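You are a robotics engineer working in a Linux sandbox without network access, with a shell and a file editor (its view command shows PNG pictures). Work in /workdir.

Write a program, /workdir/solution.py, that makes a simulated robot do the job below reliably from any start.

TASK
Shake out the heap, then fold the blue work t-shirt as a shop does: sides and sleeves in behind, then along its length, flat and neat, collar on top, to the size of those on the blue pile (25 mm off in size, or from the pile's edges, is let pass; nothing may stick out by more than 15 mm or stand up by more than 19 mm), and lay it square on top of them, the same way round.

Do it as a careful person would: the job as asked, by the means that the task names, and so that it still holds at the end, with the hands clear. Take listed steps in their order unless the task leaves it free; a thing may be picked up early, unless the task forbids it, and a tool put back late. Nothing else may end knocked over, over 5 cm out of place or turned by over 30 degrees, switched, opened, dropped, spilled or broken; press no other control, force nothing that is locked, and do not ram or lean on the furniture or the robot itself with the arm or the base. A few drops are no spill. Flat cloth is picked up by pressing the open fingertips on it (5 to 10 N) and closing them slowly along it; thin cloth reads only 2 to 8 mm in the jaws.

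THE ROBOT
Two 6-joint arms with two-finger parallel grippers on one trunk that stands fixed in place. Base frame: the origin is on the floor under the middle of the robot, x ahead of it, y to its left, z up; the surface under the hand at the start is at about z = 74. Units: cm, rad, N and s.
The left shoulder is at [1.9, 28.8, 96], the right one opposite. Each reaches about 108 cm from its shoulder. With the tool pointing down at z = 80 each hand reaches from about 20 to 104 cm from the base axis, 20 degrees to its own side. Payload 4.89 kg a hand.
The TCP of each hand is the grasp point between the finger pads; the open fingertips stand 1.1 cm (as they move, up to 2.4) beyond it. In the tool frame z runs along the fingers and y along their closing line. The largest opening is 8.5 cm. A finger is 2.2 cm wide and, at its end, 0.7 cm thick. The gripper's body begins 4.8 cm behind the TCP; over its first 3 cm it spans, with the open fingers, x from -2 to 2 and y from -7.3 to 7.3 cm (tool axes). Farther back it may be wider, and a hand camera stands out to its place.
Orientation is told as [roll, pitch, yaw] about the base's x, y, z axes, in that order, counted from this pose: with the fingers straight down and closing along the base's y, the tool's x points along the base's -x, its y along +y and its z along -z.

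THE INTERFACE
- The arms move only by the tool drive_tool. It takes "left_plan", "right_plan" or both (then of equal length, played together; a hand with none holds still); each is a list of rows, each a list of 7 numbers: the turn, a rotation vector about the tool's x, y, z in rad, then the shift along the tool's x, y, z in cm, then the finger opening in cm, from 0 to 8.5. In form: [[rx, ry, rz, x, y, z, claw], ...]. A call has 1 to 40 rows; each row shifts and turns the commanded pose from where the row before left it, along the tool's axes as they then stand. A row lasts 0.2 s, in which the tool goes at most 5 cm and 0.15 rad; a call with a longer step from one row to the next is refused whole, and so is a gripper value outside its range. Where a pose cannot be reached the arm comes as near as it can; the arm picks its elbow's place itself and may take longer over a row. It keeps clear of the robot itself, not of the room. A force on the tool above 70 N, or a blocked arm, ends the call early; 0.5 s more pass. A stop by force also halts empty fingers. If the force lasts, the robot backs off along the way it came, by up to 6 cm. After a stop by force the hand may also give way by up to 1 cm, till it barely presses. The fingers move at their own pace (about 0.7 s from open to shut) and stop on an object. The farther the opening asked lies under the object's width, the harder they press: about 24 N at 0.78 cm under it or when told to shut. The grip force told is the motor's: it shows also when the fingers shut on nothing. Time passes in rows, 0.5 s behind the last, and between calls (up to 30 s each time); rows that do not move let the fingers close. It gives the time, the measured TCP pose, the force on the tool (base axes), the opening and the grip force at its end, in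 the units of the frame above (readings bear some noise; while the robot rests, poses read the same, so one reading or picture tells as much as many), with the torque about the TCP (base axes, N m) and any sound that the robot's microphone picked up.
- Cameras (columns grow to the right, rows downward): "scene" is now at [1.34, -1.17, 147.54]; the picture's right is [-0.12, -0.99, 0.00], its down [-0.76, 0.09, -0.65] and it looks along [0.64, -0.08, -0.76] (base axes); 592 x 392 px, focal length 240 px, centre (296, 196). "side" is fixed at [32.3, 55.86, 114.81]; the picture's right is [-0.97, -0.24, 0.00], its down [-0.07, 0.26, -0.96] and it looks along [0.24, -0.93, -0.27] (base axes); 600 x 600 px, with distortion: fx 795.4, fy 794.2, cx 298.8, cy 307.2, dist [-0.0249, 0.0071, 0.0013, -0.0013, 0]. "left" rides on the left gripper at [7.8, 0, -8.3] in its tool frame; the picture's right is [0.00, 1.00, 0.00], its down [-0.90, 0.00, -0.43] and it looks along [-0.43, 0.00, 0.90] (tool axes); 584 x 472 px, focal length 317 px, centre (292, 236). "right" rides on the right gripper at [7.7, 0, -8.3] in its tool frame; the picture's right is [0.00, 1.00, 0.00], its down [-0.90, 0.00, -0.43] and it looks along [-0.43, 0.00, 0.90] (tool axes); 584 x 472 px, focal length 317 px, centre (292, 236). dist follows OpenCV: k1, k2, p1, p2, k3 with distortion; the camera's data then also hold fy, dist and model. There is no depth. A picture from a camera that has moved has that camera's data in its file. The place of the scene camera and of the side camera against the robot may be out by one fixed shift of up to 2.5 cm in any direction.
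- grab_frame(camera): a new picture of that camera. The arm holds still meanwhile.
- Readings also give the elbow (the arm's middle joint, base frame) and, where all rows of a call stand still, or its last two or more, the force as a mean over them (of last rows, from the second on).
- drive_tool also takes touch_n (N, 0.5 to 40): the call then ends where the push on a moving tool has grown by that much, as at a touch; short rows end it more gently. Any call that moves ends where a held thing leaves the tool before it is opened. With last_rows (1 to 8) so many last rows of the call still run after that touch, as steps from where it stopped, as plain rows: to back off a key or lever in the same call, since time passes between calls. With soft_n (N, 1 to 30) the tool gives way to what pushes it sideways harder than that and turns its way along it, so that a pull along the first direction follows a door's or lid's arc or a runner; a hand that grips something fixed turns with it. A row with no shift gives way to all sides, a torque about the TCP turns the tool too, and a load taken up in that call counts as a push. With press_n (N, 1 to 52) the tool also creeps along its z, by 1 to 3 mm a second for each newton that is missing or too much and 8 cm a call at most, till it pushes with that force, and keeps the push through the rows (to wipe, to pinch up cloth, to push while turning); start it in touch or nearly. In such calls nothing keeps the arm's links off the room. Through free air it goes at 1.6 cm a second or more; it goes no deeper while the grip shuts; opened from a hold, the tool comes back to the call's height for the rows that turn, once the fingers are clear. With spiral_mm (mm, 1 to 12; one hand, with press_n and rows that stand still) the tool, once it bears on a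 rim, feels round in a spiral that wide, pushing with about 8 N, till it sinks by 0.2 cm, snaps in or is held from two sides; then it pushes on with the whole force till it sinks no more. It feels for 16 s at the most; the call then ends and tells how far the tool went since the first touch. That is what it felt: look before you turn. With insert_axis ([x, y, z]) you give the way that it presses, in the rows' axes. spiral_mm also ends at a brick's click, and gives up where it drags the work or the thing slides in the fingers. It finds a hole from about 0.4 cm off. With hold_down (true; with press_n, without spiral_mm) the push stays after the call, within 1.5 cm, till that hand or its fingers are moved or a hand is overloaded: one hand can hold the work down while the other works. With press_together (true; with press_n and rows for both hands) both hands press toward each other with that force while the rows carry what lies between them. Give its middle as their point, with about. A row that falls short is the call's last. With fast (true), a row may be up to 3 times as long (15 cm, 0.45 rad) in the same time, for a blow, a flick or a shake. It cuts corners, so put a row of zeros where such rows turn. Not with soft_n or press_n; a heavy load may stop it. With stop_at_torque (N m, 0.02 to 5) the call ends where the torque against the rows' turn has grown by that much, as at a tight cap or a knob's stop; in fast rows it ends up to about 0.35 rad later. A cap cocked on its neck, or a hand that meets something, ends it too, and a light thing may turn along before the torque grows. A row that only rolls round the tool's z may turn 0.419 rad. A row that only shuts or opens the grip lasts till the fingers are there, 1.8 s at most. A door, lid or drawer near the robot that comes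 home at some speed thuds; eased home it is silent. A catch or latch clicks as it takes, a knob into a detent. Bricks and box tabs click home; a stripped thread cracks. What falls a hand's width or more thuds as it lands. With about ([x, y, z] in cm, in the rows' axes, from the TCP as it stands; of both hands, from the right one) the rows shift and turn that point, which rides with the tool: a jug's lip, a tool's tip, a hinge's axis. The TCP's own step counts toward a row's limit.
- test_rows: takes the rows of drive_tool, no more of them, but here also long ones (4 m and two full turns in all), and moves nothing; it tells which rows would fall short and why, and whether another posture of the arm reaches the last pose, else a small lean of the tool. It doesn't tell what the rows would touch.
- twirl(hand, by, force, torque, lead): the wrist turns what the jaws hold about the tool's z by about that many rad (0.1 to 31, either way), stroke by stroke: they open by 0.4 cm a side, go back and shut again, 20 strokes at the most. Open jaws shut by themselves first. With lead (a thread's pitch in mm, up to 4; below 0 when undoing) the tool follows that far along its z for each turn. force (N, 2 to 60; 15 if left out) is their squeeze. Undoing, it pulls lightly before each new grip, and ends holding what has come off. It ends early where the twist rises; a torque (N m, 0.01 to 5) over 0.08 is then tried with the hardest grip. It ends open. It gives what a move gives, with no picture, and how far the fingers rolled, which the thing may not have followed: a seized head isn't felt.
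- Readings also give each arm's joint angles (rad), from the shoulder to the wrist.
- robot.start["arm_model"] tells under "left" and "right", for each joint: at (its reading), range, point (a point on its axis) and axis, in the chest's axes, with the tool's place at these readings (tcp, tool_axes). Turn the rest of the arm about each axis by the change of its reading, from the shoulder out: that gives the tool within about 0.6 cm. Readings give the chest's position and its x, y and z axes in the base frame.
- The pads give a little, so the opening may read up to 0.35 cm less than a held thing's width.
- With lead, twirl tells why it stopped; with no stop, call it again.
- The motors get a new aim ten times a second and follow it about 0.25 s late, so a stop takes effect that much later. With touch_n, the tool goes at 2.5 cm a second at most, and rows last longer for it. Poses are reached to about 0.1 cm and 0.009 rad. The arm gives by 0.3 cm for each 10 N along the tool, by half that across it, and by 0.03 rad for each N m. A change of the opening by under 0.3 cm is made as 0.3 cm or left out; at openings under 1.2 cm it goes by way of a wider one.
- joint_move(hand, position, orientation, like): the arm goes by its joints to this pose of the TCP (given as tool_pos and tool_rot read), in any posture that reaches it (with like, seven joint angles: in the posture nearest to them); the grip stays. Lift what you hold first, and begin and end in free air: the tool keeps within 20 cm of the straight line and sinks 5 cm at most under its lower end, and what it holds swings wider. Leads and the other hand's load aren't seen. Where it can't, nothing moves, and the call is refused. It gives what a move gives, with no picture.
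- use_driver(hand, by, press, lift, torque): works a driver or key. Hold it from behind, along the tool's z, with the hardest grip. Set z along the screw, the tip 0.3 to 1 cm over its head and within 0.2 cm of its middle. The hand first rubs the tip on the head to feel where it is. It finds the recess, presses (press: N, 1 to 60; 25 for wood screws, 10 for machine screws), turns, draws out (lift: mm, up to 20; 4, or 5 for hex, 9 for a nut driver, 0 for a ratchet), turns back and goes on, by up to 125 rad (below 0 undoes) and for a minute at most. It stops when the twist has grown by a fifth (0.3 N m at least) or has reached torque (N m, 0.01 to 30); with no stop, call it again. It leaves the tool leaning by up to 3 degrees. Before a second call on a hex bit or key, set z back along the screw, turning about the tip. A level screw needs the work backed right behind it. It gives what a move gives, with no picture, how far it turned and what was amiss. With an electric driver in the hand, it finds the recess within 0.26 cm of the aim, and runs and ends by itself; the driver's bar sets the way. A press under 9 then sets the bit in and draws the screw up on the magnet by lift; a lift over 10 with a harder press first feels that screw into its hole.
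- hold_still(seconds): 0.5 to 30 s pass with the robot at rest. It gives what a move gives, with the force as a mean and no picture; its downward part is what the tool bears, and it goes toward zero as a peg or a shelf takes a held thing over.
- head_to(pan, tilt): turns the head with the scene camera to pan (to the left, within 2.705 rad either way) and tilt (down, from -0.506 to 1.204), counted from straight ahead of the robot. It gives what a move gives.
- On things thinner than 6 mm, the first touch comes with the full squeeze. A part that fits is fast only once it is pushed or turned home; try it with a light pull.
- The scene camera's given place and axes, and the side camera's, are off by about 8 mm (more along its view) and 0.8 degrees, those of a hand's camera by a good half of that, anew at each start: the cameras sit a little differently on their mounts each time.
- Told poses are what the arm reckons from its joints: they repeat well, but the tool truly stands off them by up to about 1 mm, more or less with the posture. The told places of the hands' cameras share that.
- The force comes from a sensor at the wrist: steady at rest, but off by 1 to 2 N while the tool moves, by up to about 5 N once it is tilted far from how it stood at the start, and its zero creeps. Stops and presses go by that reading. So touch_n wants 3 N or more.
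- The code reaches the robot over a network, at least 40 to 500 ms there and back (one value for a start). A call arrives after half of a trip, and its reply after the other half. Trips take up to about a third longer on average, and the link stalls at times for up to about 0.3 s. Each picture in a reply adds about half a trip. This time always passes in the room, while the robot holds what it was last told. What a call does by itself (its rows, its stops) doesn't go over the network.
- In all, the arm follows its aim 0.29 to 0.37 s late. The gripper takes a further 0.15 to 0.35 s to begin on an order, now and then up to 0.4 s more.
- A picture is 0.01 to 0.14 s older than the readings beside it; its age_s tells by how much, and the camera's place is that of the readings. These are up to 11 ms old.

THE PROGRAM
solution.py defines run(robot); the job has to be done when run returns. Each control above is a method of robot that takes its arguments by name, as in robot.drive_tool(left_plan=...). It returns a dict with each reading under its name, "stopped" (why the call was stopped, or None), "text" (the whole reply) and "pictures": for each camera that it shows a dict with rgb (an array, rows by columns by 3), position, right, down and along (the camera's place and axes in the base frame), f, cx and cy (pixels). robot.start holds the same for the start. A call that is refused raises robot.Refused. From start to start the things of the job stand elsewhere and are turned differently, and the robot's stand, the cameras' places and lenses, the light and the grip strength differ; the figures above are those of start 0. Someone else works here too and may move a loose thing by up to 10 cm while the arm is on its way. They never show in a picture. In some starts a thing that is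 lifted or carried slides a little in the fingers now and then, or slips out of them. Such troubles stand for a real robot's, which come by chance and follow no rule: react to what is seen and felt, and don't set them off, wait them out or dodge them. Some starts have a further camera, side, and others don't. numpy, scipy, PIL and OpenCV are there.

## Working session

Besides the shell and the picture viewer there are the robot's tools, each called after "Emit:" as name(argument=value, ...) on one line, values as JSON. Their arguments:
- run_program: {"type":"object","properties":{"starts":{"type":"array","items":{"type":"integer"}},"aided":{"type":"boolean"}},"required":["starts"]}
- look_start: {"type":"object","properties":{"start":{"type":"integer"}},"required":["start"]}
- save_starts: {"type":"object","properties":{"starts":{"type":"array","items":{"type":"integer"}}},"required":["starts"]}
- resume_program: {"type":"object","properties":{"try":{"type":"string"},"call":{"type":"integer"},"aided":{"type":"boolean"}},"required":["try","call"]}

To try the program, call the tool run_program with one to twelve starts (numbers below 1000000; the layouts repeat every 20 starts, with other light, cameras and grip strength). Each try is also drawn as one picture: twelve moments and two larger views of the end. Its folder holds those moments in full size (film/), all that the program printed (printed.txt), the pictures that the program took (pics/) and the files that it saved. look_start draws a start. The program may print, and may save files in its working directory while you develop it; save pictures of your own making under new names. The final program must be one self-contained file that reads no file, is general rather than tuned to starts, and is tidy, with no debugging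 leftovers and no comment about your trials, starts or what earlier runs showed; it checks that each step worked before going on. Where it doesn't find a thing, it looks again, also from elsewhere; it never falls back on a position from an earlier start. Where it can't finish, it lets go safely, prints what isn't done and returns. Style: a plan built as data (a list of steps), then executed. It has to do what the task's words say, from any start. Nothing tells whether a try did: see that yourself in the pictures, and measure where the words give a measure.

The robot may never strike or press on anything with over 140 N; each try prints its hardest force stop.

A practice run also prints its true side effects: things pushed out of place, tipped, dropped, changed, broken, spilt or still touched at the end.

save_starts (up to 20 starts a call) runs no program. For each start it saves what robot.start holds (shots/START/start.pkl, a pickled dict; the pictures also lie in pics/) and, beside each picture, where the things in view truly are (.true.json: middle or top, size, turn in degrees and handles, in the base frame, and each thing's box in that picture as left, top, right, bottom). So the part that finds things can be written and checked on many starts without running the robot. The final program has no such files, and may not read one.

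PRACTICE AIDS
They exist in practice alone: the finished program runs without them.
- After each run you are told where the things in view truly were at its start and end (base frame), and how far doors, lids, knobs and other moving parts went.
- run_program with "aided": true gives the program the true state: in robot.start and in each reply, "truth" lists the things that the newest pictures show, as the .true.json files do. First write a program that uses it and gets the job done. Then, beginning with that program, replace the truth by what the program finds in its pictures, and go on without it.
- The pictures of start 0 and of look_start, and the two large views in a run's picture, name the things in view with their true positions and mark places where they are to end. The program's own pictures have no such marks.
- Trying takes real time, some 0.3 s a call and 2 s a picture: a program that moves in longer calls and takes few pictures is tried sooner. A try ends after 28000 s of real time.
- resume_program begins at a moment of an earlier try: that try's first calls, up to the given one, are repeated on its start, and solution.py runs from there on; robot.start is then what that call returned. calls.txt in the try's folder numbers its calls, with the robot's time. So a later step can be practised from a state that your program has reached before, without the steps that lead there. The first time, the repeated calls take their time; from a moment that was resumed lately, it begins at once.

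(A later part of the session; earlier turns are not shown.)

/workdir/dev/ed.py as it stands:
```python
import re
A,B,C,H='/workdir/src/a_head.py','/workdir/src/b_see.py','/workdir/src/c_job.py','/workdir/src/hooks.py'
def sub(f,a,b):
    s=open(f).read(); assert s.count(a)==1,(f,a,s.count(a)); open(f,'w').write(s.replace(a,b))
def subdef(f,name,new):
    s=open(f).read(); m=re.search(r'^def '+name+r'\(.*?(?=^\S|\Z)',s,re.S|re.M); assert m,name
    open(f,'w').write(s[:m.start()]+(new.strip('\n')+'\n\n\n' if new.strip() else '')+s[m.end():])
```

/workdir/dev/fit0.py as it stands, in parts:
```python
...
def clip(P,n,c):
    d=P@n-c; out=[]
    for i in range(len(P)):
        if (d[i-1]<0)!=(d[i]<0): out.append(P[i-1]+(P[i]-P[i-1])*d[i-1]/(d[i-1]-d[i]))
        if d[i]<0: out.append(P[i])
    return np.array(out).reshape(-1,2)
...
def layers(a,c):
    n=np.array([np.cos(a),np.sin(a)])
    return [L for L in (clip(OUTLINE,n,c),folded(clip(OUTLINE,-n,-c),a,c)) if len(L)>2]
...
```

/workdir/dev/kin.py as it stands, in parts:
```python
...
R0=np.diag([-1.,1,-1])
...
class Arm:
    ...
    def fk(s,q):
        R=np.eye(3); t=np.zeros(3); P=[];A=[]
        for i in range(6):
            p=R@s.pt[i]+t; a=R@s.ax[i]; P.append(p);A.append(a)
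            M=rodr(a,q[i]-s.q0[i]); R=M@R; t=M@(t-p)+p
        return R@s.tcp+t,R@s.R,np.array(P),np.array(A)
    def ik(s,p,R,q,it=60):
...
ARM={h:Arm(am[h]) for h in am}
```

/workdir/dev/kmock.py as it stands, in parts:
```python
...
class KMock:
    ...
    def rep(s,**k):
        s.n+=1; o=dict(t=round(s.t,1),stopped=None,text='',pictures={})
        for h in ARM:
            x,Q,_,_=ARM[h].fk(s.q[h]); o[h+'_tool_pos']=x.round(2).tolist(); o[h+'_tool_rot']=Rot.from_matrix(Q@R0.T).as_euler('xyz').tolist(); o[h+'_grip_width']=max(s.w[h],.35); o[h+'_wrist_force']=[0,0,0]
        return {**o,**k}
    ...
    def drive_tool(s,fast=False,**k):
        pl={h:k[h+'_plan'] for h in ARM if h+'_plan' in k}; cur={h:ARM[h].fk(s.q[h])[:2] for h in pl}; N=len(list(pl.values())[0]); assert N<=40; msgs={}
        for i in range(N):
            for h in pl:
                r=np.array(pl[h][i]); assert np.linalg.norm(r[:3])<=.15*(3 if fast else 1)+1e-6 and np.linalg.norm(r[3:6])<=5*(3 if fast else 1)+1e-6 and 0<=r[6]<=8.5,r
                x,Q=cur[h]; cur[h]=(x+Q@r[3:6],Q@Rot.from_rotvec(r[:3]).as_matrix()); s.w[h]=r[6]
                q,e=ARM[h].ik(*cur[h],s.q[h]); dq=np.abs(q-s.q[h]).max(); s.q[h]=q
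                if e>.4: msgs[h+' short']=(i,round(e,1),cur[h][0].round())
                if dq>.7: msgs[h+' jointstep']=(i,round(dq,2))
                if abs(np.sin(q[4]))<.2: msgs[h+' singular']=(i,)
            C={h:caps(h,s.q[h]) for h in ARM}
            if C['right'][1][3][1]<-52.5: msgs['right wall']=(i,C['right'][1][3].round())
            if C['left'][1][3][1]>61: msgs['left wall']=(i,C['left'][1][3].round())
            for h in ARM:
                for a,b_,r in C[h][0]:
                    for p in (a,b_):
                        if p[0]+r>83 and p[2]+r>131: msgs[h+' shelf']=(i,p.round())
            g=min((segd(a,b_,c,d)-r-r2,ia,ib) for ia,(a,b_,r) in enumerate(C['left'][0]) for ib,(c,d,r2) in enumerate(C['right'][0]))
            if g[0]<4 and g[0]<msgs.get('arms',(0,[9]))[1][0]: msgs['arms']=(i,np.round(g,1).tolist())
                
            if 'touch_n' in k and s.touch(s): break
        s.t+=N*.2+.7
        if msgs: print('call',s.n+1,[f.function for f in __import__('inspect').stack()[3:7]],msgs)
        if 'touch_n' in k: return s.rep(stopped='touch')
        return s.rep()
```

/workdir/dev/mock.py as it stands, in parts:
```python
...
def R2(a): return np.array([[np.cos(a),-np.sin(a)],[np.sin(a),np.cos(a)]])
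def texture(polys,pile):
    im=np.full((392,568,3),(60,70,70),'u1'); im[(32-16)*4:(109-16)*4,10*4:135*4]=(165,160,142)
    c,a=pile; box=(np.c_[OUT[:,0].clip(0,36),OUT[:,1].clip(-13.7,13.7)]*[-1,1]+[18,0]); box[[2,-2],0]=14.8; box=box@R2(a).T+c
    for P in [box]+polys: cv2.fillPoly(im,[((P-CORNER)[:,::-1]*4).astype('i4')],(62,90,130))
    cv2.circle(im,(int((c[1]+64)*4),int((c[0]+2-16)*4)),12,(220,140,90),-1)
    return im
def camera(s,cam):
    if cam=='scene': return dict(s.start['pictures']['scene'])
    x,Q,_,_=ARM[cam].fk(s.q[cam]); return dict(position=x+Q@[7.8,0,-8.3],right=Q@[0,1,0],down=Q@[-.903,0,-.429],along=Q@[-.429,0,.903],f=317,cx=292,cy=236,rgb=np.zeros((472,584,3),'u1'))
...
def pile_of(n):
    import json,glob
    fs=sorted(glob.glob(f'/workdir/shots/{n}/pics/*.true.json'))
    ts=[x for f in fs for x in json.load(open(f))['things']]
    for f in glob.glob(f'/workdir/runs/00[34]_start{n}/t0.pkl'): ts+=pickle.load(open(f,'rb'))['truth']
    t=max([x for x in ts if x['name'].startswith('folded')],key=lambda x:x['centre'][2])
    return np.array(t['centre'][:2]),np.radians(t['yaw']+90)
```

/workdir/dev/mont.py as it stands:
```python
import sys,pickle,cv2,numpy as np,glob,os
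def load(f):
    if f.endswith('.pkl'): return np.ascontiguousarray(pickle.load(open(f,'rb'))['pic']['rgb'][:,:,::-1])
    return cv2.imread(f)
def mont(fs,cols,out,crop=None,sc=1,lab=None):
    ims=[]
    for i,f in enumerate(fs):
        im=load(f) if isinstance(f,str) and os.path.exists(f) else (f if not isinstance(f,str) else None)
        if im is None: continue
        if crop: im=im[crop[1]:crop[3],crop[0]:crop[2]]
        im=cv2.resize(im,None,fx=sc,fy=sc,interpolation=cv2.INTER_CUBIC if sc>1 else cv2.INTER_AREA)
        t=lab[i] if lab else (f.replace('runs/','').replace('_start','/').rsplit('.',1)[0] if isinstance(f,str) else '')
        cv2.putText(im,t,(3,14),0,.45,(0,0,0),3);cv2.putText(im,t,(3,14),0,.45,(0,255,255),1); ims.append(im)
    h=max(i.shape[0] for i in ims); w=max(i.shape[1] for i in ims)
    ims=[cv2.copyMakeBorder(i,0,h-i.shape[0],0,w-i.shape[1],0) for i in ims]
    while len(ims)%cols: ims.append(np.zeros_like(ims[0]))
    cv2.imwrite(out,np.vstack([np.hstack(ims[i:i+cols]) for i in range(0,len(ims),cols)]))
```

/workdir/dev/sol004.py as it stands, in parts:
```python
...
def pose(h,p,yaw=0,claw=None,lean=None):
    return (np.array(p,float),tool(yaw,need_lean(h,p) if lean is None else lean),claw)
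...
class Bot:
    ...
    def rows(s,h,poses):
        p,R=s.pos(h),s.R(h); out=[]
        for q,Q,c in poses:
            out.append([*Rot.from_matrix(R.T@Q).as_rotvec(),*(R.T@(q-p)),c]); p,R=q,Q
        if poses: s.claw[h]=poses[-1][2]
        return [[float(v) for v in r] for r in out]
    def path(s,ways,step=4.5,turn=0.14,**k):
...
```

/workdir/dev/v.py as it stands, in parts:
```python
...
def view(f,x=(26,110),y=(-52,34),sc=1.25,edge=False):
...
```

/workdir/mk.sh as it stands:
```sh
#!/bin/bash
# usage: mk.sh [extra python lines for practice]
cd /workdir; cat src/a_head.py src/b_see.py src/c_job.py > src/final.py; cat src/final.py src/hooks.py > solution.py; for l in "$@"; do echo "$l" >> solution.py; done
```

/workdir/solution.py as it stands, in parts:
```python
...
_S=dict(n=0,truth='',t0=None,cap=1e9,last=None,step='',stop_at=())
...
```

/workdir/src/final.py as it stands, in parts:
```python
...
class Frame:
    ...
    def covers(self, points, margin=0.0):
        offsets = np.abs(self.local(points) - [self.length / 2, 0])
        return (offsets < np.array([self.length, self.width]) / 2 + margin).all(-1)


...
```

```bash
cd /workdir; cat dev/mock.py; python -c "import numba" ; python -c "import torch"; python -c "import jax"; pip list 2>/dev/null | head -60; nproc; free -g; cat shots/4/pics/000_scene.true.json | head -60
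```

```text
import sys,os; sys.path.insert(0,'/workdir/dev')
from kmock import *
import cv2
CORNER=np.array([16.,-64.])
HALF=np.array([(2,0),(0,7.7),(6.8,21),(15.3,35),(28.4,28.8),(28,23.8),(69,23.8)]); OUT=np.vstack([HALF,HALF[:0:-1]*[1,-1]])
def R2(a): return np.array([[np.cos(a),-np.sin(a)],[np.sin(a),np.cos(a)]])
def texture(polys,pile):
    im=np.full((392,568,3),(60,70,70),'u1'); im[(32-16)*4:(109-16)*4,10*4:135*4]=(165,160,142)
    c,a=pile; box=(np.c_[OUT[:,0].clip(0,36),OUT[:,1].clip(-13.7,13.7)]*[-1,1]+[18,0]); box[[2,-2],0]=14.8; box=box@R2(a).T+c
    for P in [box]+polys: cv2.fillPoly(im,[((P-CORNER)[:,::-1]*4).astype('i4')],(62,90,130))
    cv2.circle(im,(int((c[1]+64)*4),int((c[0]+2-16)*4)),12,(220,140,90),-1)
    return im
def camera(s,cam):
    if cam=='scene': return dict(s.start['pictures']['scene'])
    x,Q,_,_=ARM[cam].fk(s.q[cam]); return dict(position=x+Q@[7.8,0,-8.3],right=Q@[0,1,0],down=Q@[-.903,0,-.429],along=Q@[-.429,0,.903],f=317,cx=292,cy=236,rgb=np.zeros((472,584,3),'u1'))
def render(p,tex,z=74.5,err=None):
    nominal=p
    if err: p=err(p)
    v,u=np.indices(p['rgb'].shape[:2]); d=((u-p['cx'])[..., None]*p['right']+(v-p['cy'])[..., None]*p['down'])/p['f']+p['along']
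    t=(z-p['position'][2])/np.minimum(d[...,2],-1e-3); X=(p['position'][:2]+t[...,None]*d[...,:2]-CORNER)*4
    return {**nominal,'rgb':cv2.remap(tex,X[...,1].astype('f'),X[...,0].astype('f'),cv2.INTER_LINEAR)}
def pile_of(n):
    import json,glob
    fs=sorted(glob.glob(f'/workdir/shots/{n}/pics/*.true.json'))
    ts=[x for f in fs for x in json.load(open(f))['things']]
    for f in glob.glob(f'/workdir/runs/00[34]_start{n}/t0.pkl'): ts+=pickle.load(open(f,'rb'))['truth']
    t=max([x for x in ts if x['name'].startswith('folded')],key=lambda x:x['centre'][2])
    return np.array(t['centre'][:2]),np.radians(t['yaw']+90)
2
               total        used        free      shared  buff/cache   available
Mem:               3           0           3           0           0           3
Swap:              0           0           0
{"time_s": 0.0, "things": [{"name": "blue work t-shirt", "centre": [59.4, -6.6, 78.6], "corners": [[67.4, 2.9, 74.5], [54.8, 5.1, 75.1], [50.7, -15.2, 80.8], [68.9, -16.8, 75.5]], "top_z": 88.1, "own_corners": [[69.2, -10.9, 74.2], [66.0, -9.0, 74.1], [69.0, -2.7, 77.0], [69.0, -4.1, 74.4]], "lies_open": 0.12, "neck": [53.6, -4.5, 81.9], "box": [237, 168, 311, 229]}]}Traceback (most recent call last):
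  File "<string>", line 1, in <module>
    import numba
ModuleNotFoundError: No module named 'numba'
Traceback (most recent call last):
  File "<string>", line 1, in <module>
    import torch
ModuleNotFoundError: No module named 'torch'
Traceback (most recent call last):
  File "<string>", line 1, in <module>
    import jax
ModuleNotFoundError: No module named 'jax'
```

```bash
cd /workdir; cat > dev/cloth.py <<'E'
"""My own rough cloth model, for trying fold paths quickly."""
import numpy as np,cv2,scipy.sparse as sp
from scipy.spatial import Delaunay,cKDTree
HALF=np.array([(2.4,0),(2,4),(0,7.9),(6.8,21),(15.3,35),(28.4,28.8),(28,23.8),(68.5,23.8)]); OUT=np.vstack([HALF,HALF[:0:-1]*[1,-1]])
def dot(a,b): return np.einsum('ij,ij->i',a,b)
def cross(a,b): return np.stack([a[:,1]*b[:,2]-a[:,2]*b[:,1],a[:,2]*b[:,0]-a[:,0]*b[:,2],a[:,0]*b[:,1]-a[:,1]*b[:,0]],1)
def mesh(h):
    B=np.vstack([np.linspace(a,b,max(int(round(np.linalg.norm(b-a)/h)),1),endpoint=False) for a,b in zip(OUT,np.roll(OUT,-1,0))])
    hy=23.8/round(23.8/h); hx=40.5/round(40.5/h); G=np.array([(68.5-i*hx,j*hy) for i in range(60) for j in range(-30,31)])
    ins=lambda P:np.array([cv2.pointPolygonTest(OUT.astype('f'),(float(x),float(y)),True) for x,y in P])
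    P=np.vstack([B,G[ins(G)>.55*h]]); T=Delaunay(P+np.random.default_rng(0).normal(0,1e-3,P.shape)).simplices
    T=T[ins(P[T].mean(1))>.1]; a,b=P[T[:,1]]-P[T[:,0]],P[T[:,2]]-P[T[:,0]]; A=(a[:,0]*b[:,1]-a[:,1]*b[:,0])/2
    T[A<0]=T[A<0][:,::-1]; return P,T[np.abs(A)>.1]
class Cloth:
    def __init__(s,h=2.2,c=2.4,thick=.5,mu=.6,mus=.5,comp=.03,drag=2.5,dt=.001):
        s.__dict__.update(locals()); s.P,s.T=P,T=mesh(h); n=s.n=len(P); s.h=h
        a,b=P[T[:,1]]-P[T[:,0]],P[T[:,2]]-P[T[:,0]]; A=(a[:,0]*b[:,1]-a[:,1]*b[:,0])/2
        s.m=np.maximum(np.bincount(T.ravel(),np.repeat(A/3,3),n),.6*h*h)[:,None]; E={}
        for t,tri in enumerate(T):
            for k in range(3): E.setdefault(tuple(sorted((tri[k],tri[(k+1)%3]))),[]).append((tri[(k+2)%3],t))
        s.E=e=np.array(list(E)); s.D=sp.csr_matrix((np.tile([-1.,1],len(e)),e.ravel(),np.arange(len(e)+1)*2),(len(e),n)); s.Dt=s.D.T.tocsr(); s.L=np.linalg.norm(s.D@P,axis=1)
        s.rim=np.array([k for k,v in E.items() if len(v)==1])
        cot=lambda u,v:u@v/abs(u[0]*v[1]-u[1]*v[0]); I=[];V=[]
        for (i,j),v in E.items():
            if len(v)<2: continue
            (k,t),(l,u)=v; c1,c2,c3,c4=cot(P[j]-P[i],P[k]-P[i]),cot(P[j]-P[i],P[l]-P[i]),cot(P[i]-P[j],P[k]-P[j]),cot(P[i]-P[j],P[l]-P[j])
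            I.append([i,j,k,l]); V.append(np.array([c3+c4,c1+c2,-c1-c3,-c2-c4])/np.sqrt(A[t]+A[u]))
        K=sp.csr_matrix((np.ravel(V),np.ravel(I),np.arange(len(I)+1)*4),(len(I),n)); s.Q=(K.T@K).tocsr()
        y=P[:,0]**2/2; z=P[:,1]**2/2; s.Q*=981*c**3*A.sum()/((y@s.Q@y+z@s.Q@z)/2)
        s.k=.22*h*h/dt**2; s.x=np.c_[P,np.full(n,74+thick/2)]; s.v=np.zeros((n,3)); s.held={}; s.keys=np.zeros(0,int); s.sg=np.zeros(0); s.ts=np.zeros((0,3))
        s.S=sp.vstack([sp.eye(n),abs(s.D)[s.L>.9*h]/2]).tocsr()[:n]; s.far=np.linalg.norm(P[:,None]-P[T].mean(1)[None],axis=2)>1.25*h; s.pile=None
        del s.s
    def ground(s,x):
        z=np.where((x[:,0]>33)&(x[:,0]<109)&(x[:,1]>-54),74.,-50.)
        if s.pile is not None: z=np.where(s.pile[0].covers(x[:,:2])&(x[:,2]>s.pile[1]-.8),s.pile[1],z)
        return z+s.thick/2
    def contacts(s,F):
        X=np.vstack([s.x,F]); n=s.n; tri=s.x[s.T]; m=cKDTree(X).sparse_distance_matrix(cKDTree(tri.mean(1)),.8*s.h+.6,output_type='ndarray'); p,t=m['i'],m['j']
        ok=(p>=n)|s.far[np.minimum(p,n-1),t]; p,t=p[ok],t[ok]
        a,b=tri[:,1]-tri[:,0],tri[:,2]-tri[:,0]; N=cross(a,b); nn=dot(N,N)[:,None]+1e-9; U,W=cross(b,N)/nn,cross(N,a)/nn; N/=np.sqrt(nn)
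        r=X[p]-tri[t,0]; u,w,d=dot(r,U[t]),dot(r,W[t]),dot(r,N[t]); B=np.c_[1-u-w,u,w]
        ok=(B.min(1)>-.1)&(np.abs(d)<s.thick+.5); p,t,B,d=p[ok],t[ok],B[ok],d[ok]
        key=p*10000+t; o=np.argsort(key); key,p,t,B,d=key[o],p[o],t[o],B[o],d[o]; sg=np.where(d>0,1.,-1.); ts=np.zeros((len(p),3))
        if len(s.keys):
            j=np.minimum(np.searchsorted(s.keys,key),len(s.keys)-1); old=s.keys[j]==key; ts[old]=s.ts[j[old]]; keep=old&(np.abs(d)<.6*s.thick); sg[keep]=s.sg[j[keep]]
        s.keys,s.sg,s.ts=key,sg,ts; s.N=N[t]*sg[:,None]
        s.J=sp.csr_matrix((np.c_[np.ones(len(p)),-B].ravel(),np.c_[p,s.T[t]].ravel(),np.arange(len(p)+1)*4),(len(p),len(X))); s.Jt=s.J.T.tocsr()[:n]
        cnt=abs(s.J).T@(d*sg<s.thick+.15); s.kc=.25*s.h**2/s.dt**2/np.maximum(np.maximum(cnt[p],cnt[s.T[t]].max(1)),3)
    def step(s,n,pins=(),F0=np.zeros((0,3)),F1=np.zeros((0,3))):
        """n substeps; pins: (vertices, where they are to be at the end); F0, F1: finger spheres at the start and end."""
        dt=s.dt; s.contacts(F0); FV=(F1-F0)/(n*dt); g=s.ground(s.x); pv=[(i,(X-s.x[i])/(n*dt)) for i,X in pins]
        for k in range(n):
            x,v=s.x,s.v; d=s.D@x; l=np.sqrt(dot(d,d))+1e-9; e=l-s.L; kk=np.where(e>0,s.k,s.k*s.comp)
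            f=-(s.Dt@(d*((kk*e+s.k*dt*.12*dot(s.D@v,d)/l)/l)[:,None]))-s.Q@(x+v*.003)
            if len(s.keys):
                gap=s.thick-dot(s.J@np.vstack([x,F0+FV*k*dt]),s.N); rv=s.J@np.vstack([v,FV]); vn=dot(rv,s.N); fn=np.maximum(s.kc*(np.minimum(gap,.15)-vn*dt*1.5),0)*(gap>0)
                vt=rv-vn[:,None]*s.N; s.ts+=vt*dt; lim=s.mus*fn/s.kc; s.ts*=np.minimum(1,lim/(np.sqrt(dot(s.ts,s.ts))+1e-12))[:,None]
                ft=s.ts+vt*dt; ft*=(s.kc*np.minimum(1,lim/(np.sqrt(dot(ft,ft))+1e-12)))[:,None]; f+=s.Jt@(fn[:,None]*s.N-ft)
            v=v*(1-s.drag*dt)+f*dt/s.m; v[:,2]-=981*dt
            j=np.maximum(np.minimum((g-x[:,2])/dt,5)-v[:,2],0); side=(x[:,2]<73.3)&(g>0); j[side]=0; v[:,2]+=j; v[side,0]=np.minimum(v[side,0],-5)
            v[:,:2]*=np.maximum(0,1-s.mu*j/(np.hypot(v[:,0],v[:,1])+1e-9))[:,None]
            for i,u in pv: v[i]=u
            s.v=v; s.x=x+v*dt
    def place(s,origin,angle):
        c,si=np.cos(angle),np.sin(angle); s.x[:,:2]=s.P@np.array([[c,si],[-si,c]])+origin
def render(cl,x=(28,108),y=(-50,32),k=5,view=None,X=None):
    X=cl.x if X is None else X
    if view is not None: X=view(X)
    U=np.c_[(y[1]-X[:,1])*k,(x[1]-X[:,0])*k]; H,W=int((x[1]-x[0])*k),int((y[1]-y[0])*k); Z=np.full((H,W),-1e3); ID=np.full((H,W),-1); S=np.zeros((H,W))
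    N=cross(X[cl.T[:,1]]-X[cl.T[:,0]],X[cl.T[:,2]]-X[cl.T[:,0]]); N/=np.linalg.norm(N,axis=1)[:,None]+1e-9
    for t,tri in enumerate(cl.T):
        u=U[tri]; lo=np.maximum(np.floor(u.min(0)).astype(int),0); hi=np.minimum(np.ceil(u.max(0)).astype(int)+1,(W,H)); a,b=u[1]-u[0],u[2]-u[0]; D=a[0]*b[1]-a[1]*b[0]
        if (hi<=lo).any() or abs(D)<1e-3: continue
        px,py=np.arange(lo[0],hi[0])[None]-u[0,0],np.arange(lo[1],hi[1])[:,None]-u[0,1]; p=(px*b[1]-py*b[0])/D; q=(py*a[0]-px*a[1])/D
        z=X[tri[0],2]*(1-p-q)+X[tri[1],2]*p+X[tri[2],2]*q; sl=np.s_[lo[1]:hi[1],lo[0]:hi[0]]; m=(p>=-.01)&(q>=-.01)&(p+q<=1.01)&(z>Z[sl]); Z[sl][m]=z[m]; ID[sl][m]=t
    n=N[ID]; up=n[...,2]>0; n=n*np.where(up,1,-1)[...,None]; sh=np.clip(n@[.35,.35,.87],.15,1)[...,None]
    im=np.where((ID>=0)[...,None],sh*np.where(up[...,None],[230,190,150],[150,200,235]),[110,115,115]).astype('u1')
    Zc=np.maximum(Z,X[:,2].min()); im[np.maximum(np.abs(Zc-np.roll(Zc,1,0)),np.abs(Zc-np.roll(Zc,1,1)))>.42]//=2
    return np.ascontiguousarray(im),Z
E
cat > tmp/c1.py <<'E'
import sys,time; sys.path.insert(0,'/workdir/dev')
from cloth import *
from mont import mont
def run(cl,paths,T):
    idx=[np.where(np.linalg.norm(cl.P-p,axis=1)<1.7)[0] for p,_ in paths]; x0=[cl.x[i].copy() for i in idx]; n=int(T/.008)
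    for k in range(1,n+1): cl.step(8,[(i,x+f(k/n)) for i,x,(_,f) in zip(idx,x0,paths)])
def rest(cl,T):
    for k in range(int(T/.008)): cl.step(8)
def arc(r,side,da=0,up=.58,end=1.2):
    return lambda u:np.array([da*u,-side*r*(1-np.cos(np.pi*u)),up*r*np.sin(np.pi*u)+end*u])
cl=Cloth(); print(cl.n,len(cl.T)); cl.place([34,-9],0); ims=[]; t=time.time()
def snap(): ims.append(render(cl)[0]); print(round(time.time()-t),cl.x[:,2].max().round(1),len(cl.keys))
for s in (1,-1): run(cl,[((67,22.5*s),arc(8,s))],1.2); rest(cl,.4)
snap()
for s in (1,-1): run(cl,[((18,32*s),arc(16,s))],1.6); rest(cl,.6)
snap()
cl=Cloth(); cl.place([34,-9],0)
for s in (1,-1): run(cl,[((67,22.5*s),arc(8,s,up=.8)),((18,32*s),arc(17.5,s,up=.8))],1.6); rest(cl,.6)
snap(); mont(ims,3,'/workdir/tmp/a.png')
E
OMP_NUM_THREADS=1 python tmp/c1.py
```

```text
752 1390
1 77.2 200
3 75.8 823
6 75.3 1359
```

View /workdir/tmp/a.png

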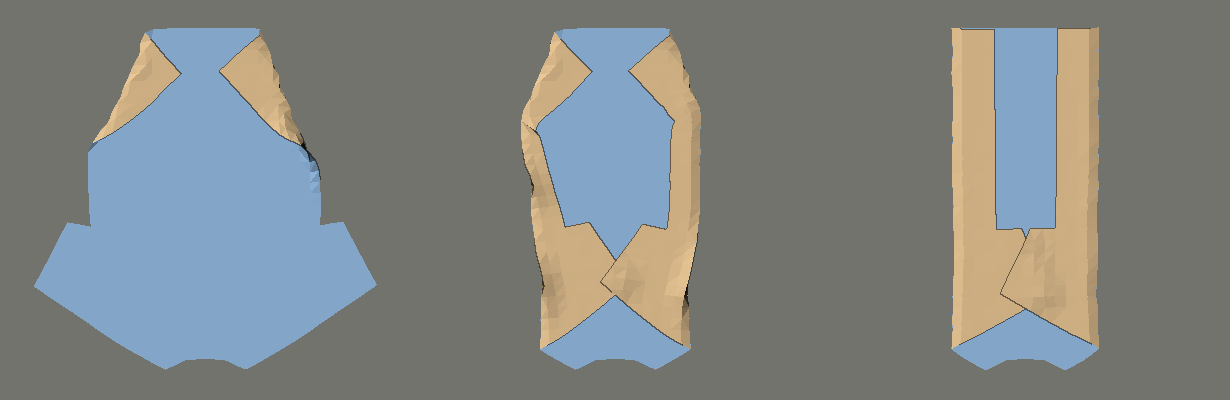

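```bash
cd /workdir; python - <<'E'
import sys; sys.path.insert(0,'dev')
from ed import *
f='dev/cloth.py'
sub(f,"def step(s,n,pins=(),F0=np.zeros((0,3)),F1=np.zeros((0,3))):","def step(s,n,pins=(),F0=np.zeros((0,3)),F1=np.zeros((0,3)),ties=()):")
sub(f,"            v=v*(1-s.drag*dt)","""            if s.hinge: f+=s.bend(x)
            for W,Wt,X0,X1,kt in ties:
                ft=kt*(X0+(X1-X0)*k/n-W@x+((X1-X0)/(n*dt)-W@v)*dt*1.2); f+=Wt@ft
            v=v*(1-s.drag*dt)""")
sub(f,"drag=2.5,dt=.001):","drag=2.5,dt=.001,hinge=0):")
sub(f,"s.Q*=981*c**3*A.sum()/((y@s.Q@y+z@s.Q@z)/2)","""kb=981*c**3*A.sum()/((y@s.Q@y+z@s.Q@z)/2); s.Q*=kb
        s.H=H=np.array(I); s.kh=kb*np.linalg.norm(P[H[:,1]]-P[H[:,0]],axis=1)**2/np.array([A[v[0][1]]+A[v[1][1]] for v in E.values() if len(v)==2]); s.th=np.zeros(len(H))
        s.Ht=sp.csr_matrix((np.ones(H.size),(H.T.ravel(),np.arange(H.size))),(n,H.size)); s.cnt=0; s.plastic=np.zeros(len(H)); s.yld=9""")
sub(f,"    def place(s","""    def bend(s,x):
        \"\"\"what a torque linear in the angle adds to the quadratic model\"\"\"
        s.cnt+=1
        if s.cnt%2==0: return s.fb
        a,b,c,d=(x[i] for i in s.H.T); e=b-a; n1,n2=cross(e,c-a),cross(d-a,e); L=np.sqrt(dot(e,e)); q1,q2=np.maximum(dot(n1,n1),4),np.maximum(dot(n2,n2),4)
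        th=np.arctan2(dot(cross(n1,n2),e)/L,dot(n1,n2)); th=s.th+(th-s.th+np.pi)%(2*np.pi)-np.pi; th=np.where(np.abs(th)>3.6,(th+np.pi)%(2*np.pi)-np.pi,th); s.th=th
        tq=s.hinge*s.kh*(th-np.sin(th)); u1,u2=n1*(tq*L/q1)[:,None],n2*(tq*L/q2)[:,None]; t1,t2=(dot(c-a,e)/L**2)[:,None],(dot(d-a,e)/L**2)[:,None]
        s.fb=s.Ht@np.vstack([-(1-t1)*u1-(1-t2)*u2,-t1*u1-t2*u2,u1,u2]); return s.fb
    def place(s""")
E
cat > tmp/c1.py <<'E'
import sys,time; sys.path.insert(0,'/workdir/dev')
from cloth import *
from mont import mont
def run(cl,paths,T):
    idx=[np.where(np.linalg.norm(cl.P-p,axis=1)<1.7)[0] for p,_ in paths]; x0=[cl.x[i].copy() for i in idx]; n=int(T/.008)
    for k in range(1,n+1): cl.step(8,[(i,x+f(k/n)) for i,x,(_,f) in zip(idx,x0,paths)])
def rest(cl,T):
    for k in range(int(T/.008)): cl.step(8)
def arc(r,side,da=0,up=.58,end=1.2):
    return lambda u:np.array([da*u,-side*r*(1-np.cos(np.pi*u)),up*r*np.sin(np.pi*u)+end*u])
ims=[]; t=time.time()
def snap(): ims.append(render(cl,k=4)[0]); print(round(time.time()-t),cl.x[:,2].max().round(1),len(cl.keys))
for kw in (dict(hinge=1,c=2),dict(hinge=1,c=2.6,h=2.8),dict(c=3.2,h=2.8,comp=.2)):
  cl=Cloth(**kw); cl.place([34,-9],0)
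  for s in (1,-1): run(cl,[((67,22.5*s),arc(8,s))],1.2); rest(cl,.4)
  snap()
  for s in (1,-1): run(cl,[((18,32*s),arc(16,s))],1.6); rest(cl,.6)
  snap()
  cl=Cloth(**kw); cl.place([34,-9],0)
  for s in (1,-1): run(cl,[((67,22.5*s),arc(8,s,up=.8)),((18,32*s),arc(17.5,s,up=.8))],1.6); rest(cl,.6)
  snap()
  f=lambda u:np.array([-30*(1-np.cos(np.pi*u)),0,24*np.sin(np.pi*u)+2.5*u]); idx=np.where((cl.x[:,0]>100)&(np.abs(np.abs(cl.x[:,1]+9)-12)<1.6))[0]; x0=cl.x[idx].copy()
  for k in range(1,400): cl.step(8,[(idx,x0+f(k/400))])
  rest(cl,1); snap()
mont(ims,4,'/workdir/tmp/a.png')
E
OMP_NUM_THREADS=1 python tmp/c1.py
```

```text
2 77.2 121
5 78.0 570
8 76.3 892
12 77.3 2141
13 74.2 0
15 74.2 0
17 74.2 0
19 75.7 1142
19 74.2 0
20 74.2 0
22 74.2 0
23 74.8 1567
```

View /workdir/tmp/a.png

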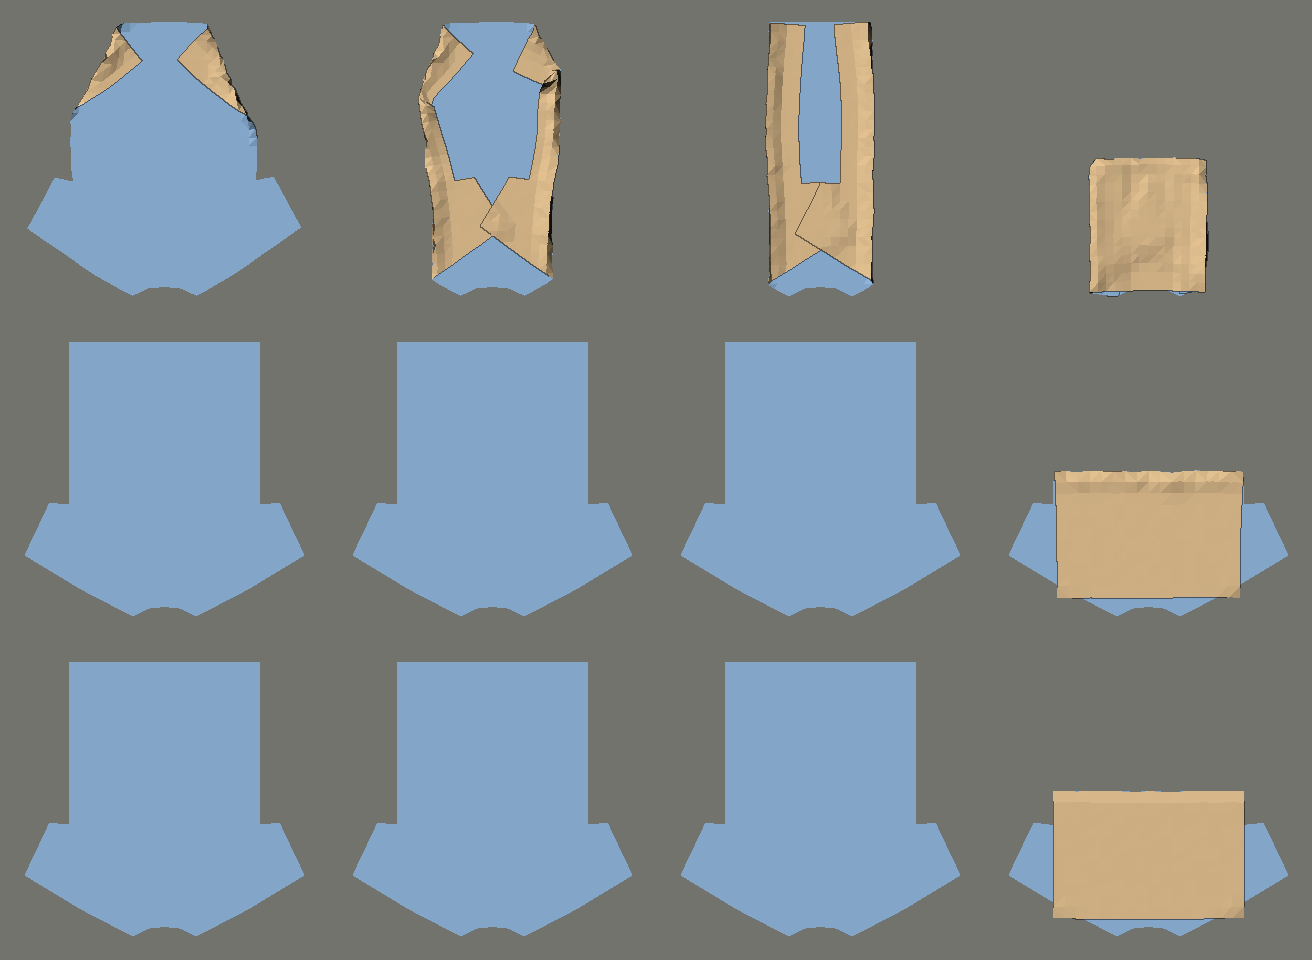

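```bash
cd /workdir; cat > dev/sim.py <<'E'
"""The kinematic mock with my cloth model under it."""
import os; os.environ['OMP_NUM_THREADS']=os.environ['OPENBLAS_NUM_THREADS']='1'
import sys; sys.path.insert(0,'/workdir/dev')
import mock,inspect,copy
from mock import KMock,ARM,Rot,caps,segd,camera,pile_of,R2,pickle,R0
import cloth; from cloth import *
from mont import mont
class Box:
    def __init__(s,c,a): s.c,s.a=c,a
    def covers(s,P): return (np.abs((P-s.c)@R2(s.a))<[18.3,14]).all(1)
def draw(cl,p,bg,flip):
    X=cl.x-p['position']; z=X@p['along']; U=np.c_[p['cx']+p['f']*(X@p['right'])/np.maximum(z,1),p['cy']+p['f']*(X@p['down'])/np.maximum(z,1)]; H,W=bg.shape[:2]
    Z=np.zeros((H,W)); ID=np.full((H,W),-1); UV=np.zeros((H,W,2)); N=cross(X[cl.T[:,1]]-X[cl.T[:,0]],X[cl.T[:,2]]-X[cl.T[:,0]]); N/=np.linalg.norm(N,axis=1)[:,None]+1e-9
    for t,tri in enumerate(cl.T):
        if z[tri].min()<2: continue
        u=U[tri]; lo=np.maximum(np.floor(u.min(0)).astype(int),0); hi=np.minimum(np.ceil(u.max(0)).astype(int)+1,(W,H)); a,b=u[1]-u[0],u[2]-u[0]; D=a[0]*b[1]-a[1]*b[0]
        if (hi<=lo).any() or abs(D)<1e-3: continue
        px,py=np.arange(lo[0],hi[0])[None]-u[0,0],np.arange(lo[1],hi[1])[:,None]-u[0,1]; q=(px*b[1]-py*b[0])/D; r=(py*a[0]-px*a[1])/D; B=np.dstack([1-q-r,q,r])
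        w=B@(1/z[tri]); sl=np.s_[lo[1]:hi[1],lo[0]:hi[0]]; m=(B.min(2)>-.03)&(w>Z[sl]); Z[sl][m]=w[m]; ID[sl][m]=t; UV[sl][m]=B[m]@cl.P[tri]
    face=dot(N,X[cl.T[:,0]])<0; sh=.55+.45*np.abs(N@[.25,.25,.93]); col=np.array([62,90,130.])*(sh[ID]*(1+.04*np.sin(UV[...,1]*2*np.pi/1.24)))[...,None]
    col[(face[ID]==flip)&(np.abs(UV[...,0]-16)<1.8)&(np.abs(UV[...,1])<6)]=(220,140,90)
    ID[(ID>=0)&(Z<1e-3)]=-1
    return np.where((ID>=0)[...,None],col,bg).astype('u1')
class Sim(KMock):
    def __init__(s,n,flip=False,**kw):
        KMock.__init__(s,n,None); s.cl=Cloth(**{**dict(hinge=1,c=2),**kw}); c,a=pile_of(n); s.cl.pile=(Box(c,a),77.8); s.tex=mock.texture([],(c,a)); s.flip=flip
        s.pose={h:ARM[h].fk(s.q[h])[:2] for h in ARM}; s.aim={h:[s.pose[h]]*30 for h in ARM}; s.jaw=dict(s.w); s.tie={}; s.film=[]; s.quiet=0; s.F={h:np.zeros(3) for h in ARM}; s.gap=9; s.clock=0; s.layers={}; s.verbose=1
    def rep(s,**k):
        o=KMock.rep(s,**k)
        for h in ARM: o[h+'_grip_width']=s.w[h] or (.33*s.layers[h] if h in s.tie else 0.); o[h+'_wrist_force']=s.F[h].tolist()
        return o
    def grab_frame(s,camera):
        p=mock.camera(s,camera); a=mock.render(p,s.tex,74)['rgb']; b=mock.render(p,s.tex,77.3)['rgb']; isp=lambda i:(i[...,1]<140.5)&(np.abs(i[...,2].astype(int)-i[...,0])>30)
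        a[isp(a)]=(150,146,130); a[isp(b)]=b[isp(b)]; return s.rep(pictures={camera:{**p,'rgb':draw(s.cl,p,a,s.flip)}})
    def fingers(s):
        F=[]
        for h in ARM:
            x,Q=s.pose[h]; tip=2.4-1.3*(s.jaw[h]/8.5)**2; L=np.array([(a,b*(s.jaw[h]/2+.35),tip-.4-c) for a in(-.7,.7) for b in(-1,1) for c in(0,.9,1.8,3)])
            F.append(x+L@Q.T+(0 if h not in s.tie and s.jaw[h]>1.5 and not s.pressing else [0,0,500]))
        return np.vstack(F)
    pressing=False
    def tick(s):
        cl=s.cl; F0=s.fingers(); old=dict(s.pose)
        for h in ARM:
            A=s.aim[h]=s.aim[h][-30:]; u,_,v=np.linalg.svd(np.mean([a[1] for a in A],0)); s.pose[h]=(np.mean([a[0] for a in A],0),u@v); s.jaw[h]+=np.clip(s.w[h]-s.jaw[h],-.1,.1)
            if h in s.tie and s.jaw[h]>1.0 and s.w[h]>0: del s.tie[h]; s.F[h]=np.zeros(3)
        F1=s.fingers(); F0=np.where(np.abs(F1-F0)>50,F1,F0); ties=[]; s.clock+=1
        for h,t in s.tie.items():
            L0=t['L']+(t['L0']-t['L'])*t['u']; t['u']=max(t['u']-.012,0); L1=t['L']+(t['L0']-t['L'])*t['u']; X1=s.pose[h][0]+L1@s.pose[h][1].T
            ties.append((t['W'],t['Wt'],old[h][0]+L0@old[h][1].T,X1,t['k'])); s.F[h]=-(t['k']*(X1-t['W']@cl.x)).sum(0)/2.4e6
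        if not ties and s.quiet>25 and cKDTree(cl.x).query(F1,distance_upper_bound=2)[0].min()>2: return
        cl.step(8,F0=F0,F1=F1,ties=ties); s.quiet=s.quiet+1 if np.percentile(np.abs(cl.v).max(1),99)<1.5 and not ties else 0
        if s.clock%25==0: s.film.append((s.n+1,cl.x.astype('f'),{h:s.pose[h] for h in ARM}))
    def under(s,X):
        tri=s.cl.x[s.cl.T]; a,b,r=tri[:,1,:2]-tri[:,0,:2],tri[:,2,:2]-tri[:,0,:2],X[:2]-tri[:,0,:2]; D=a[:,0]*b[:,1]-a[:,1]*b[:,0]+1e-9
        p,q=(r[:,0]*b[:,1]-r[:,1]*b[:,0])/D,(r[:,1]*a[:,0]-r[:,0]*a[:,1])/D; B=np.c_[1-p-q,p,q]; t=np.where(B.min(1)>=0)[0]; return t,B[t]
    def grip(s,h,opening):
        x,Q=s.pose[h]; tip=x+Q[:,2]*2.2; ey=Q[:,1]*[1,1,0]; ey/=np.linalg.norm(ey); ex=np.cross(ey,[0,0,-1]); rows=[]; L=[]; n=0
        for a in(-.8,.8):
            for b,to,up in((-.38,-.25,0),(0,0,.3*opening),(.38,.25,0)):
                t,B=s.under(tip+ex*a+ey*b*opening); n=max(n,len(t)); z=dot(B,s.cl.x[s.cl.T[t],2])
                for r,k in enumerate(np.argsort(z)): w=np.zeros(s.cl.n); w[s.cl.T[t[k]]]=B[k]; rows.append(w); L.append(tip+ex*a+ey*to*(1+r*1.5)+[0,0,up+.45*r+.15])
        if not rows: return
        W=sp.csr_matrix(np.array(rows)); s.layers[h]=n; s.tie[h]=dict(W=W,Wt=W.T.tocsr(),L=(np.array(L)-x)@Q,L0=(W@s.cl.x-x)@Q,u=1.,k=1.6e6/max(np.linalg.eigvalsh((W@W.T).toarray()).max(),1))
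        if s.verbose: print('   grip',h,'layers',n,np.unique((W@s.cl.P/3).round()*3,axis=0).astype(int).tolist())
    def hold_still(s,seconds):
        s.play({},int(seconds/.008)); s.t+=seconds; return s.rep()
    def play(s,goal,n,stop=None):
        st={h:s.aim[h][-1] for h in ARM}; rv={h:Rot.from_matrix(st[h][1].T@goal[h][1]).as_rotvec() for h in goal}
        for k in range(1,n+1):
            for h in ARM: s.aim[h].append((st[h][0]+(goal[h][0]-st[h][0])*k/n,st[h][1]@Rot.from_rotvec(rv[h]*k/n).as_matrix()) if h in goal else st[h])
            s.tick()
            if stop and stop(): return True
    def drive_tool(s,fast=False,**k):
        pl={h:k[h+'_plan'] for h in ARM if h+'_plan' in k}; N=len(list(pl.values())[0]); cur={h:ARM[h].fk(s.q[h])[:2] for h in pl}; w0=dict(s.w); s.pressing='press_n' in k
        if s.pressing:
            for h in pl:
                x,Q=cur[h]; tip=x+Q[:,2]*2.3; d=(tip[2]-s.cl.ground(tip[None])[0])/-Q[2,2]; cur[h]=(x+Q[:,2]*min(d,.3)-[0,0,max(d-.3,0)*-Q[2,2]],Q); s.q[h]=ARM[h].ik(*cur[h],s.q[h])[0]
            s.play(cur,40)
            for h in pl:
                if pl[h][-1][6]==0: s.w[h]=0; s.grip(h,w0[h])
            s.play({},110); s.t+=5; s.pressing=False; return s.rep()
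        f0=dict(s.F); q0=dict(s.q); hit=False
        def touched():
            return any(np.linalg.norm(s.F[h]-f0[h])>.3*k['touch_n'] or s.pose[h][0][2]-2.4<s.cl.ground(s.pose[h][0][None]+[0,0,9])[0]-.25 for h in pl)
        for i in range(N):
            for h in pl: r=np.array(pl[h][i]); x,Q=cur[h]; cur[h]=(x+Q@r[3:6],Q@Rot.from_rotvec(r[:3]).as_matrix()); s.w[h]=r[6]
            still=all(not np.any(np.abs(pl[h][i][:6])>1e-4) for h in pl) and any(abs(s.w[h]-s.jaw[h])>1 for h in pl)
            if s.play(cur,50 if 'touch_n' in k else 80 if still else 25,touched if 'touch_n' in k else None): hit=True; break
        s.touch=lambda _:False; w=dict(s.w); s.n-=1; KMock.drive_tool(s,fast,**{a:(v[:i+1] if a.endswith('plan') else v) for a,v in k.items()}); s.w=w
        if hit:
            for h in pl: s.q[h]=ARM[h].ik(*s.pose[h],s.q[h])[0]; s.aim[h]=[s.pose[h]]*30
        s.play({},80); return s.rep(stopped='touch' if hit else None)
    def heap(s,seed):
        r=np.random.default_rng(seed); cl=s.cl; cl.place([36,-10],0); i=np.array([r.integers(cl.n)]); a=cl.x[i].copy(); b=np.array([[59,-6,145.]])
        for k in range(200): cl.step(8,[(i,a+(b-a)*k/200)])
        for k in range(330): cl.step(8,[(i,b+[4*np.sin(k/25+seed),4*np.cos(k/33),-k/5])])
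        for k in range(100): cl.step(8)
def shot(s,k=5,x=(28,110),y=(-54,66),X=None):
    im,Z=render(s.cl,x,y,k,X=X); b=s.cl.pile[0]; C=np.array([(-18.3,-14),(18.3,-14),(18.3,14),(-18.3,14)])@R2(b.a).T+b.c
    cv2.polylines(im,[np.c_[(y[1]-C[:,1])*k,(x[1]-C[:,0])*k].astype('i4')],True,(0,200,0),1); cv2.putText(im,f'top {Z.max():.1f} med {np.median(Z[Z>0]):.1f}',(5,im.shape[0]-6),0,.45,(255,255,255),1); return im
E
sed -i "s/\[f.function for f in __import__('inspect').stack()\[3:7\]\]/[f.function for f in __import__('inspect').stack()[4:8]]/" dev/kmock.py
cat > tmp/s1.py <<'E'
import sys,os,time; sys.path.insert(0,'/workdir/dev'); sys.path.insert(0,'/workdir')
from sim import *
os.chdir('/workdir/tmp/m'); os.system('rm -f *.pkl')
import solution as S
n=int(sys.argv[1]); m=Sim(n,flip=False); m.heap(n); ims=[shot(m,3.3)]; t=time.time()
for st in S.PLAN:
    def g(job,do=st.do,name=st.name):
        try: do(job)
        finally: ims.append(shot(m,3.3)); print(name,round(m.t),round(time.time()-t),flush=True); mont(ims,4,'/workdir/tmp/a.png')
    st.do=g
S._S['go_on']=['evenly','size of']; S._S['cap']=300
S.run(m)
E
./mk.sh; timeout 550 python tmp/s1.py 4
```

```text
find the pile 22 10
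   grip right layers 4 [[42, 6], [42, 9], [45, 0], [45, 3], [48, 6], [48, 9], [48, 12], [51, 3]]
shake out the heap 43 21
Could not shake out the heap: the shirt hangs off the bench
   grip right layers 2 [[9, -24], [9, -21], [9, -18], [12, -27]]
   grip left layers 2 [[63, 21], [63, 24], [66, 18], [66, 21], [66, 24], [69, 18]]
   grip right layers 3 [[3, -12], [3, -9], [6, -18], [6, -15], [6, -12], [9, -21], [9, -18], [9, -15], [12, -21]]
   grip left layers 2 [[63, 24], [66, 15], [66, 18], [66, 24]]
   grip right layers 3 [[12, -27], [12, -24], [15, -33], [15, -30], [15, -27]]
shake out the heap 141 97
   grip left layers 1 [[15, 33]]
   grip right layers 2 [[9, -24], [12, -24], [15, -27]]
   grip left layers 1 [[66, 21], [66, 24], [69, 21], [69, 24]]
   grip right layers 1 [[66, -21], [69, -24], [69, -21]]
call 105 ['move', 'put_down', 'spread', 'take_hem'] {'right shelf': (1, array([ 79., -38., 127.]))}
   grip left layers 1 [[15, 33]]
   grip right layers 2 [[12, -27], [12, -24], [15, -30]]
take up the hem 224 143
Could not take up the hem: the hem has not come to hand
   grip right layers 1 [[66, -24], [66, -21], [69, -24]]
   grip left layers 2 [[12, 30], [15, 30], [15, 33], [18, 30], [21, 33]]
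   grip right layers 1 [[66, -24], [66, -21], [69, -21]]
   grip left layers 2 [[6, 15], [6, 18], [12, 27], [12, 30], [15, 27]]
shake out the heap 302 196
take up the hem 302 196
```

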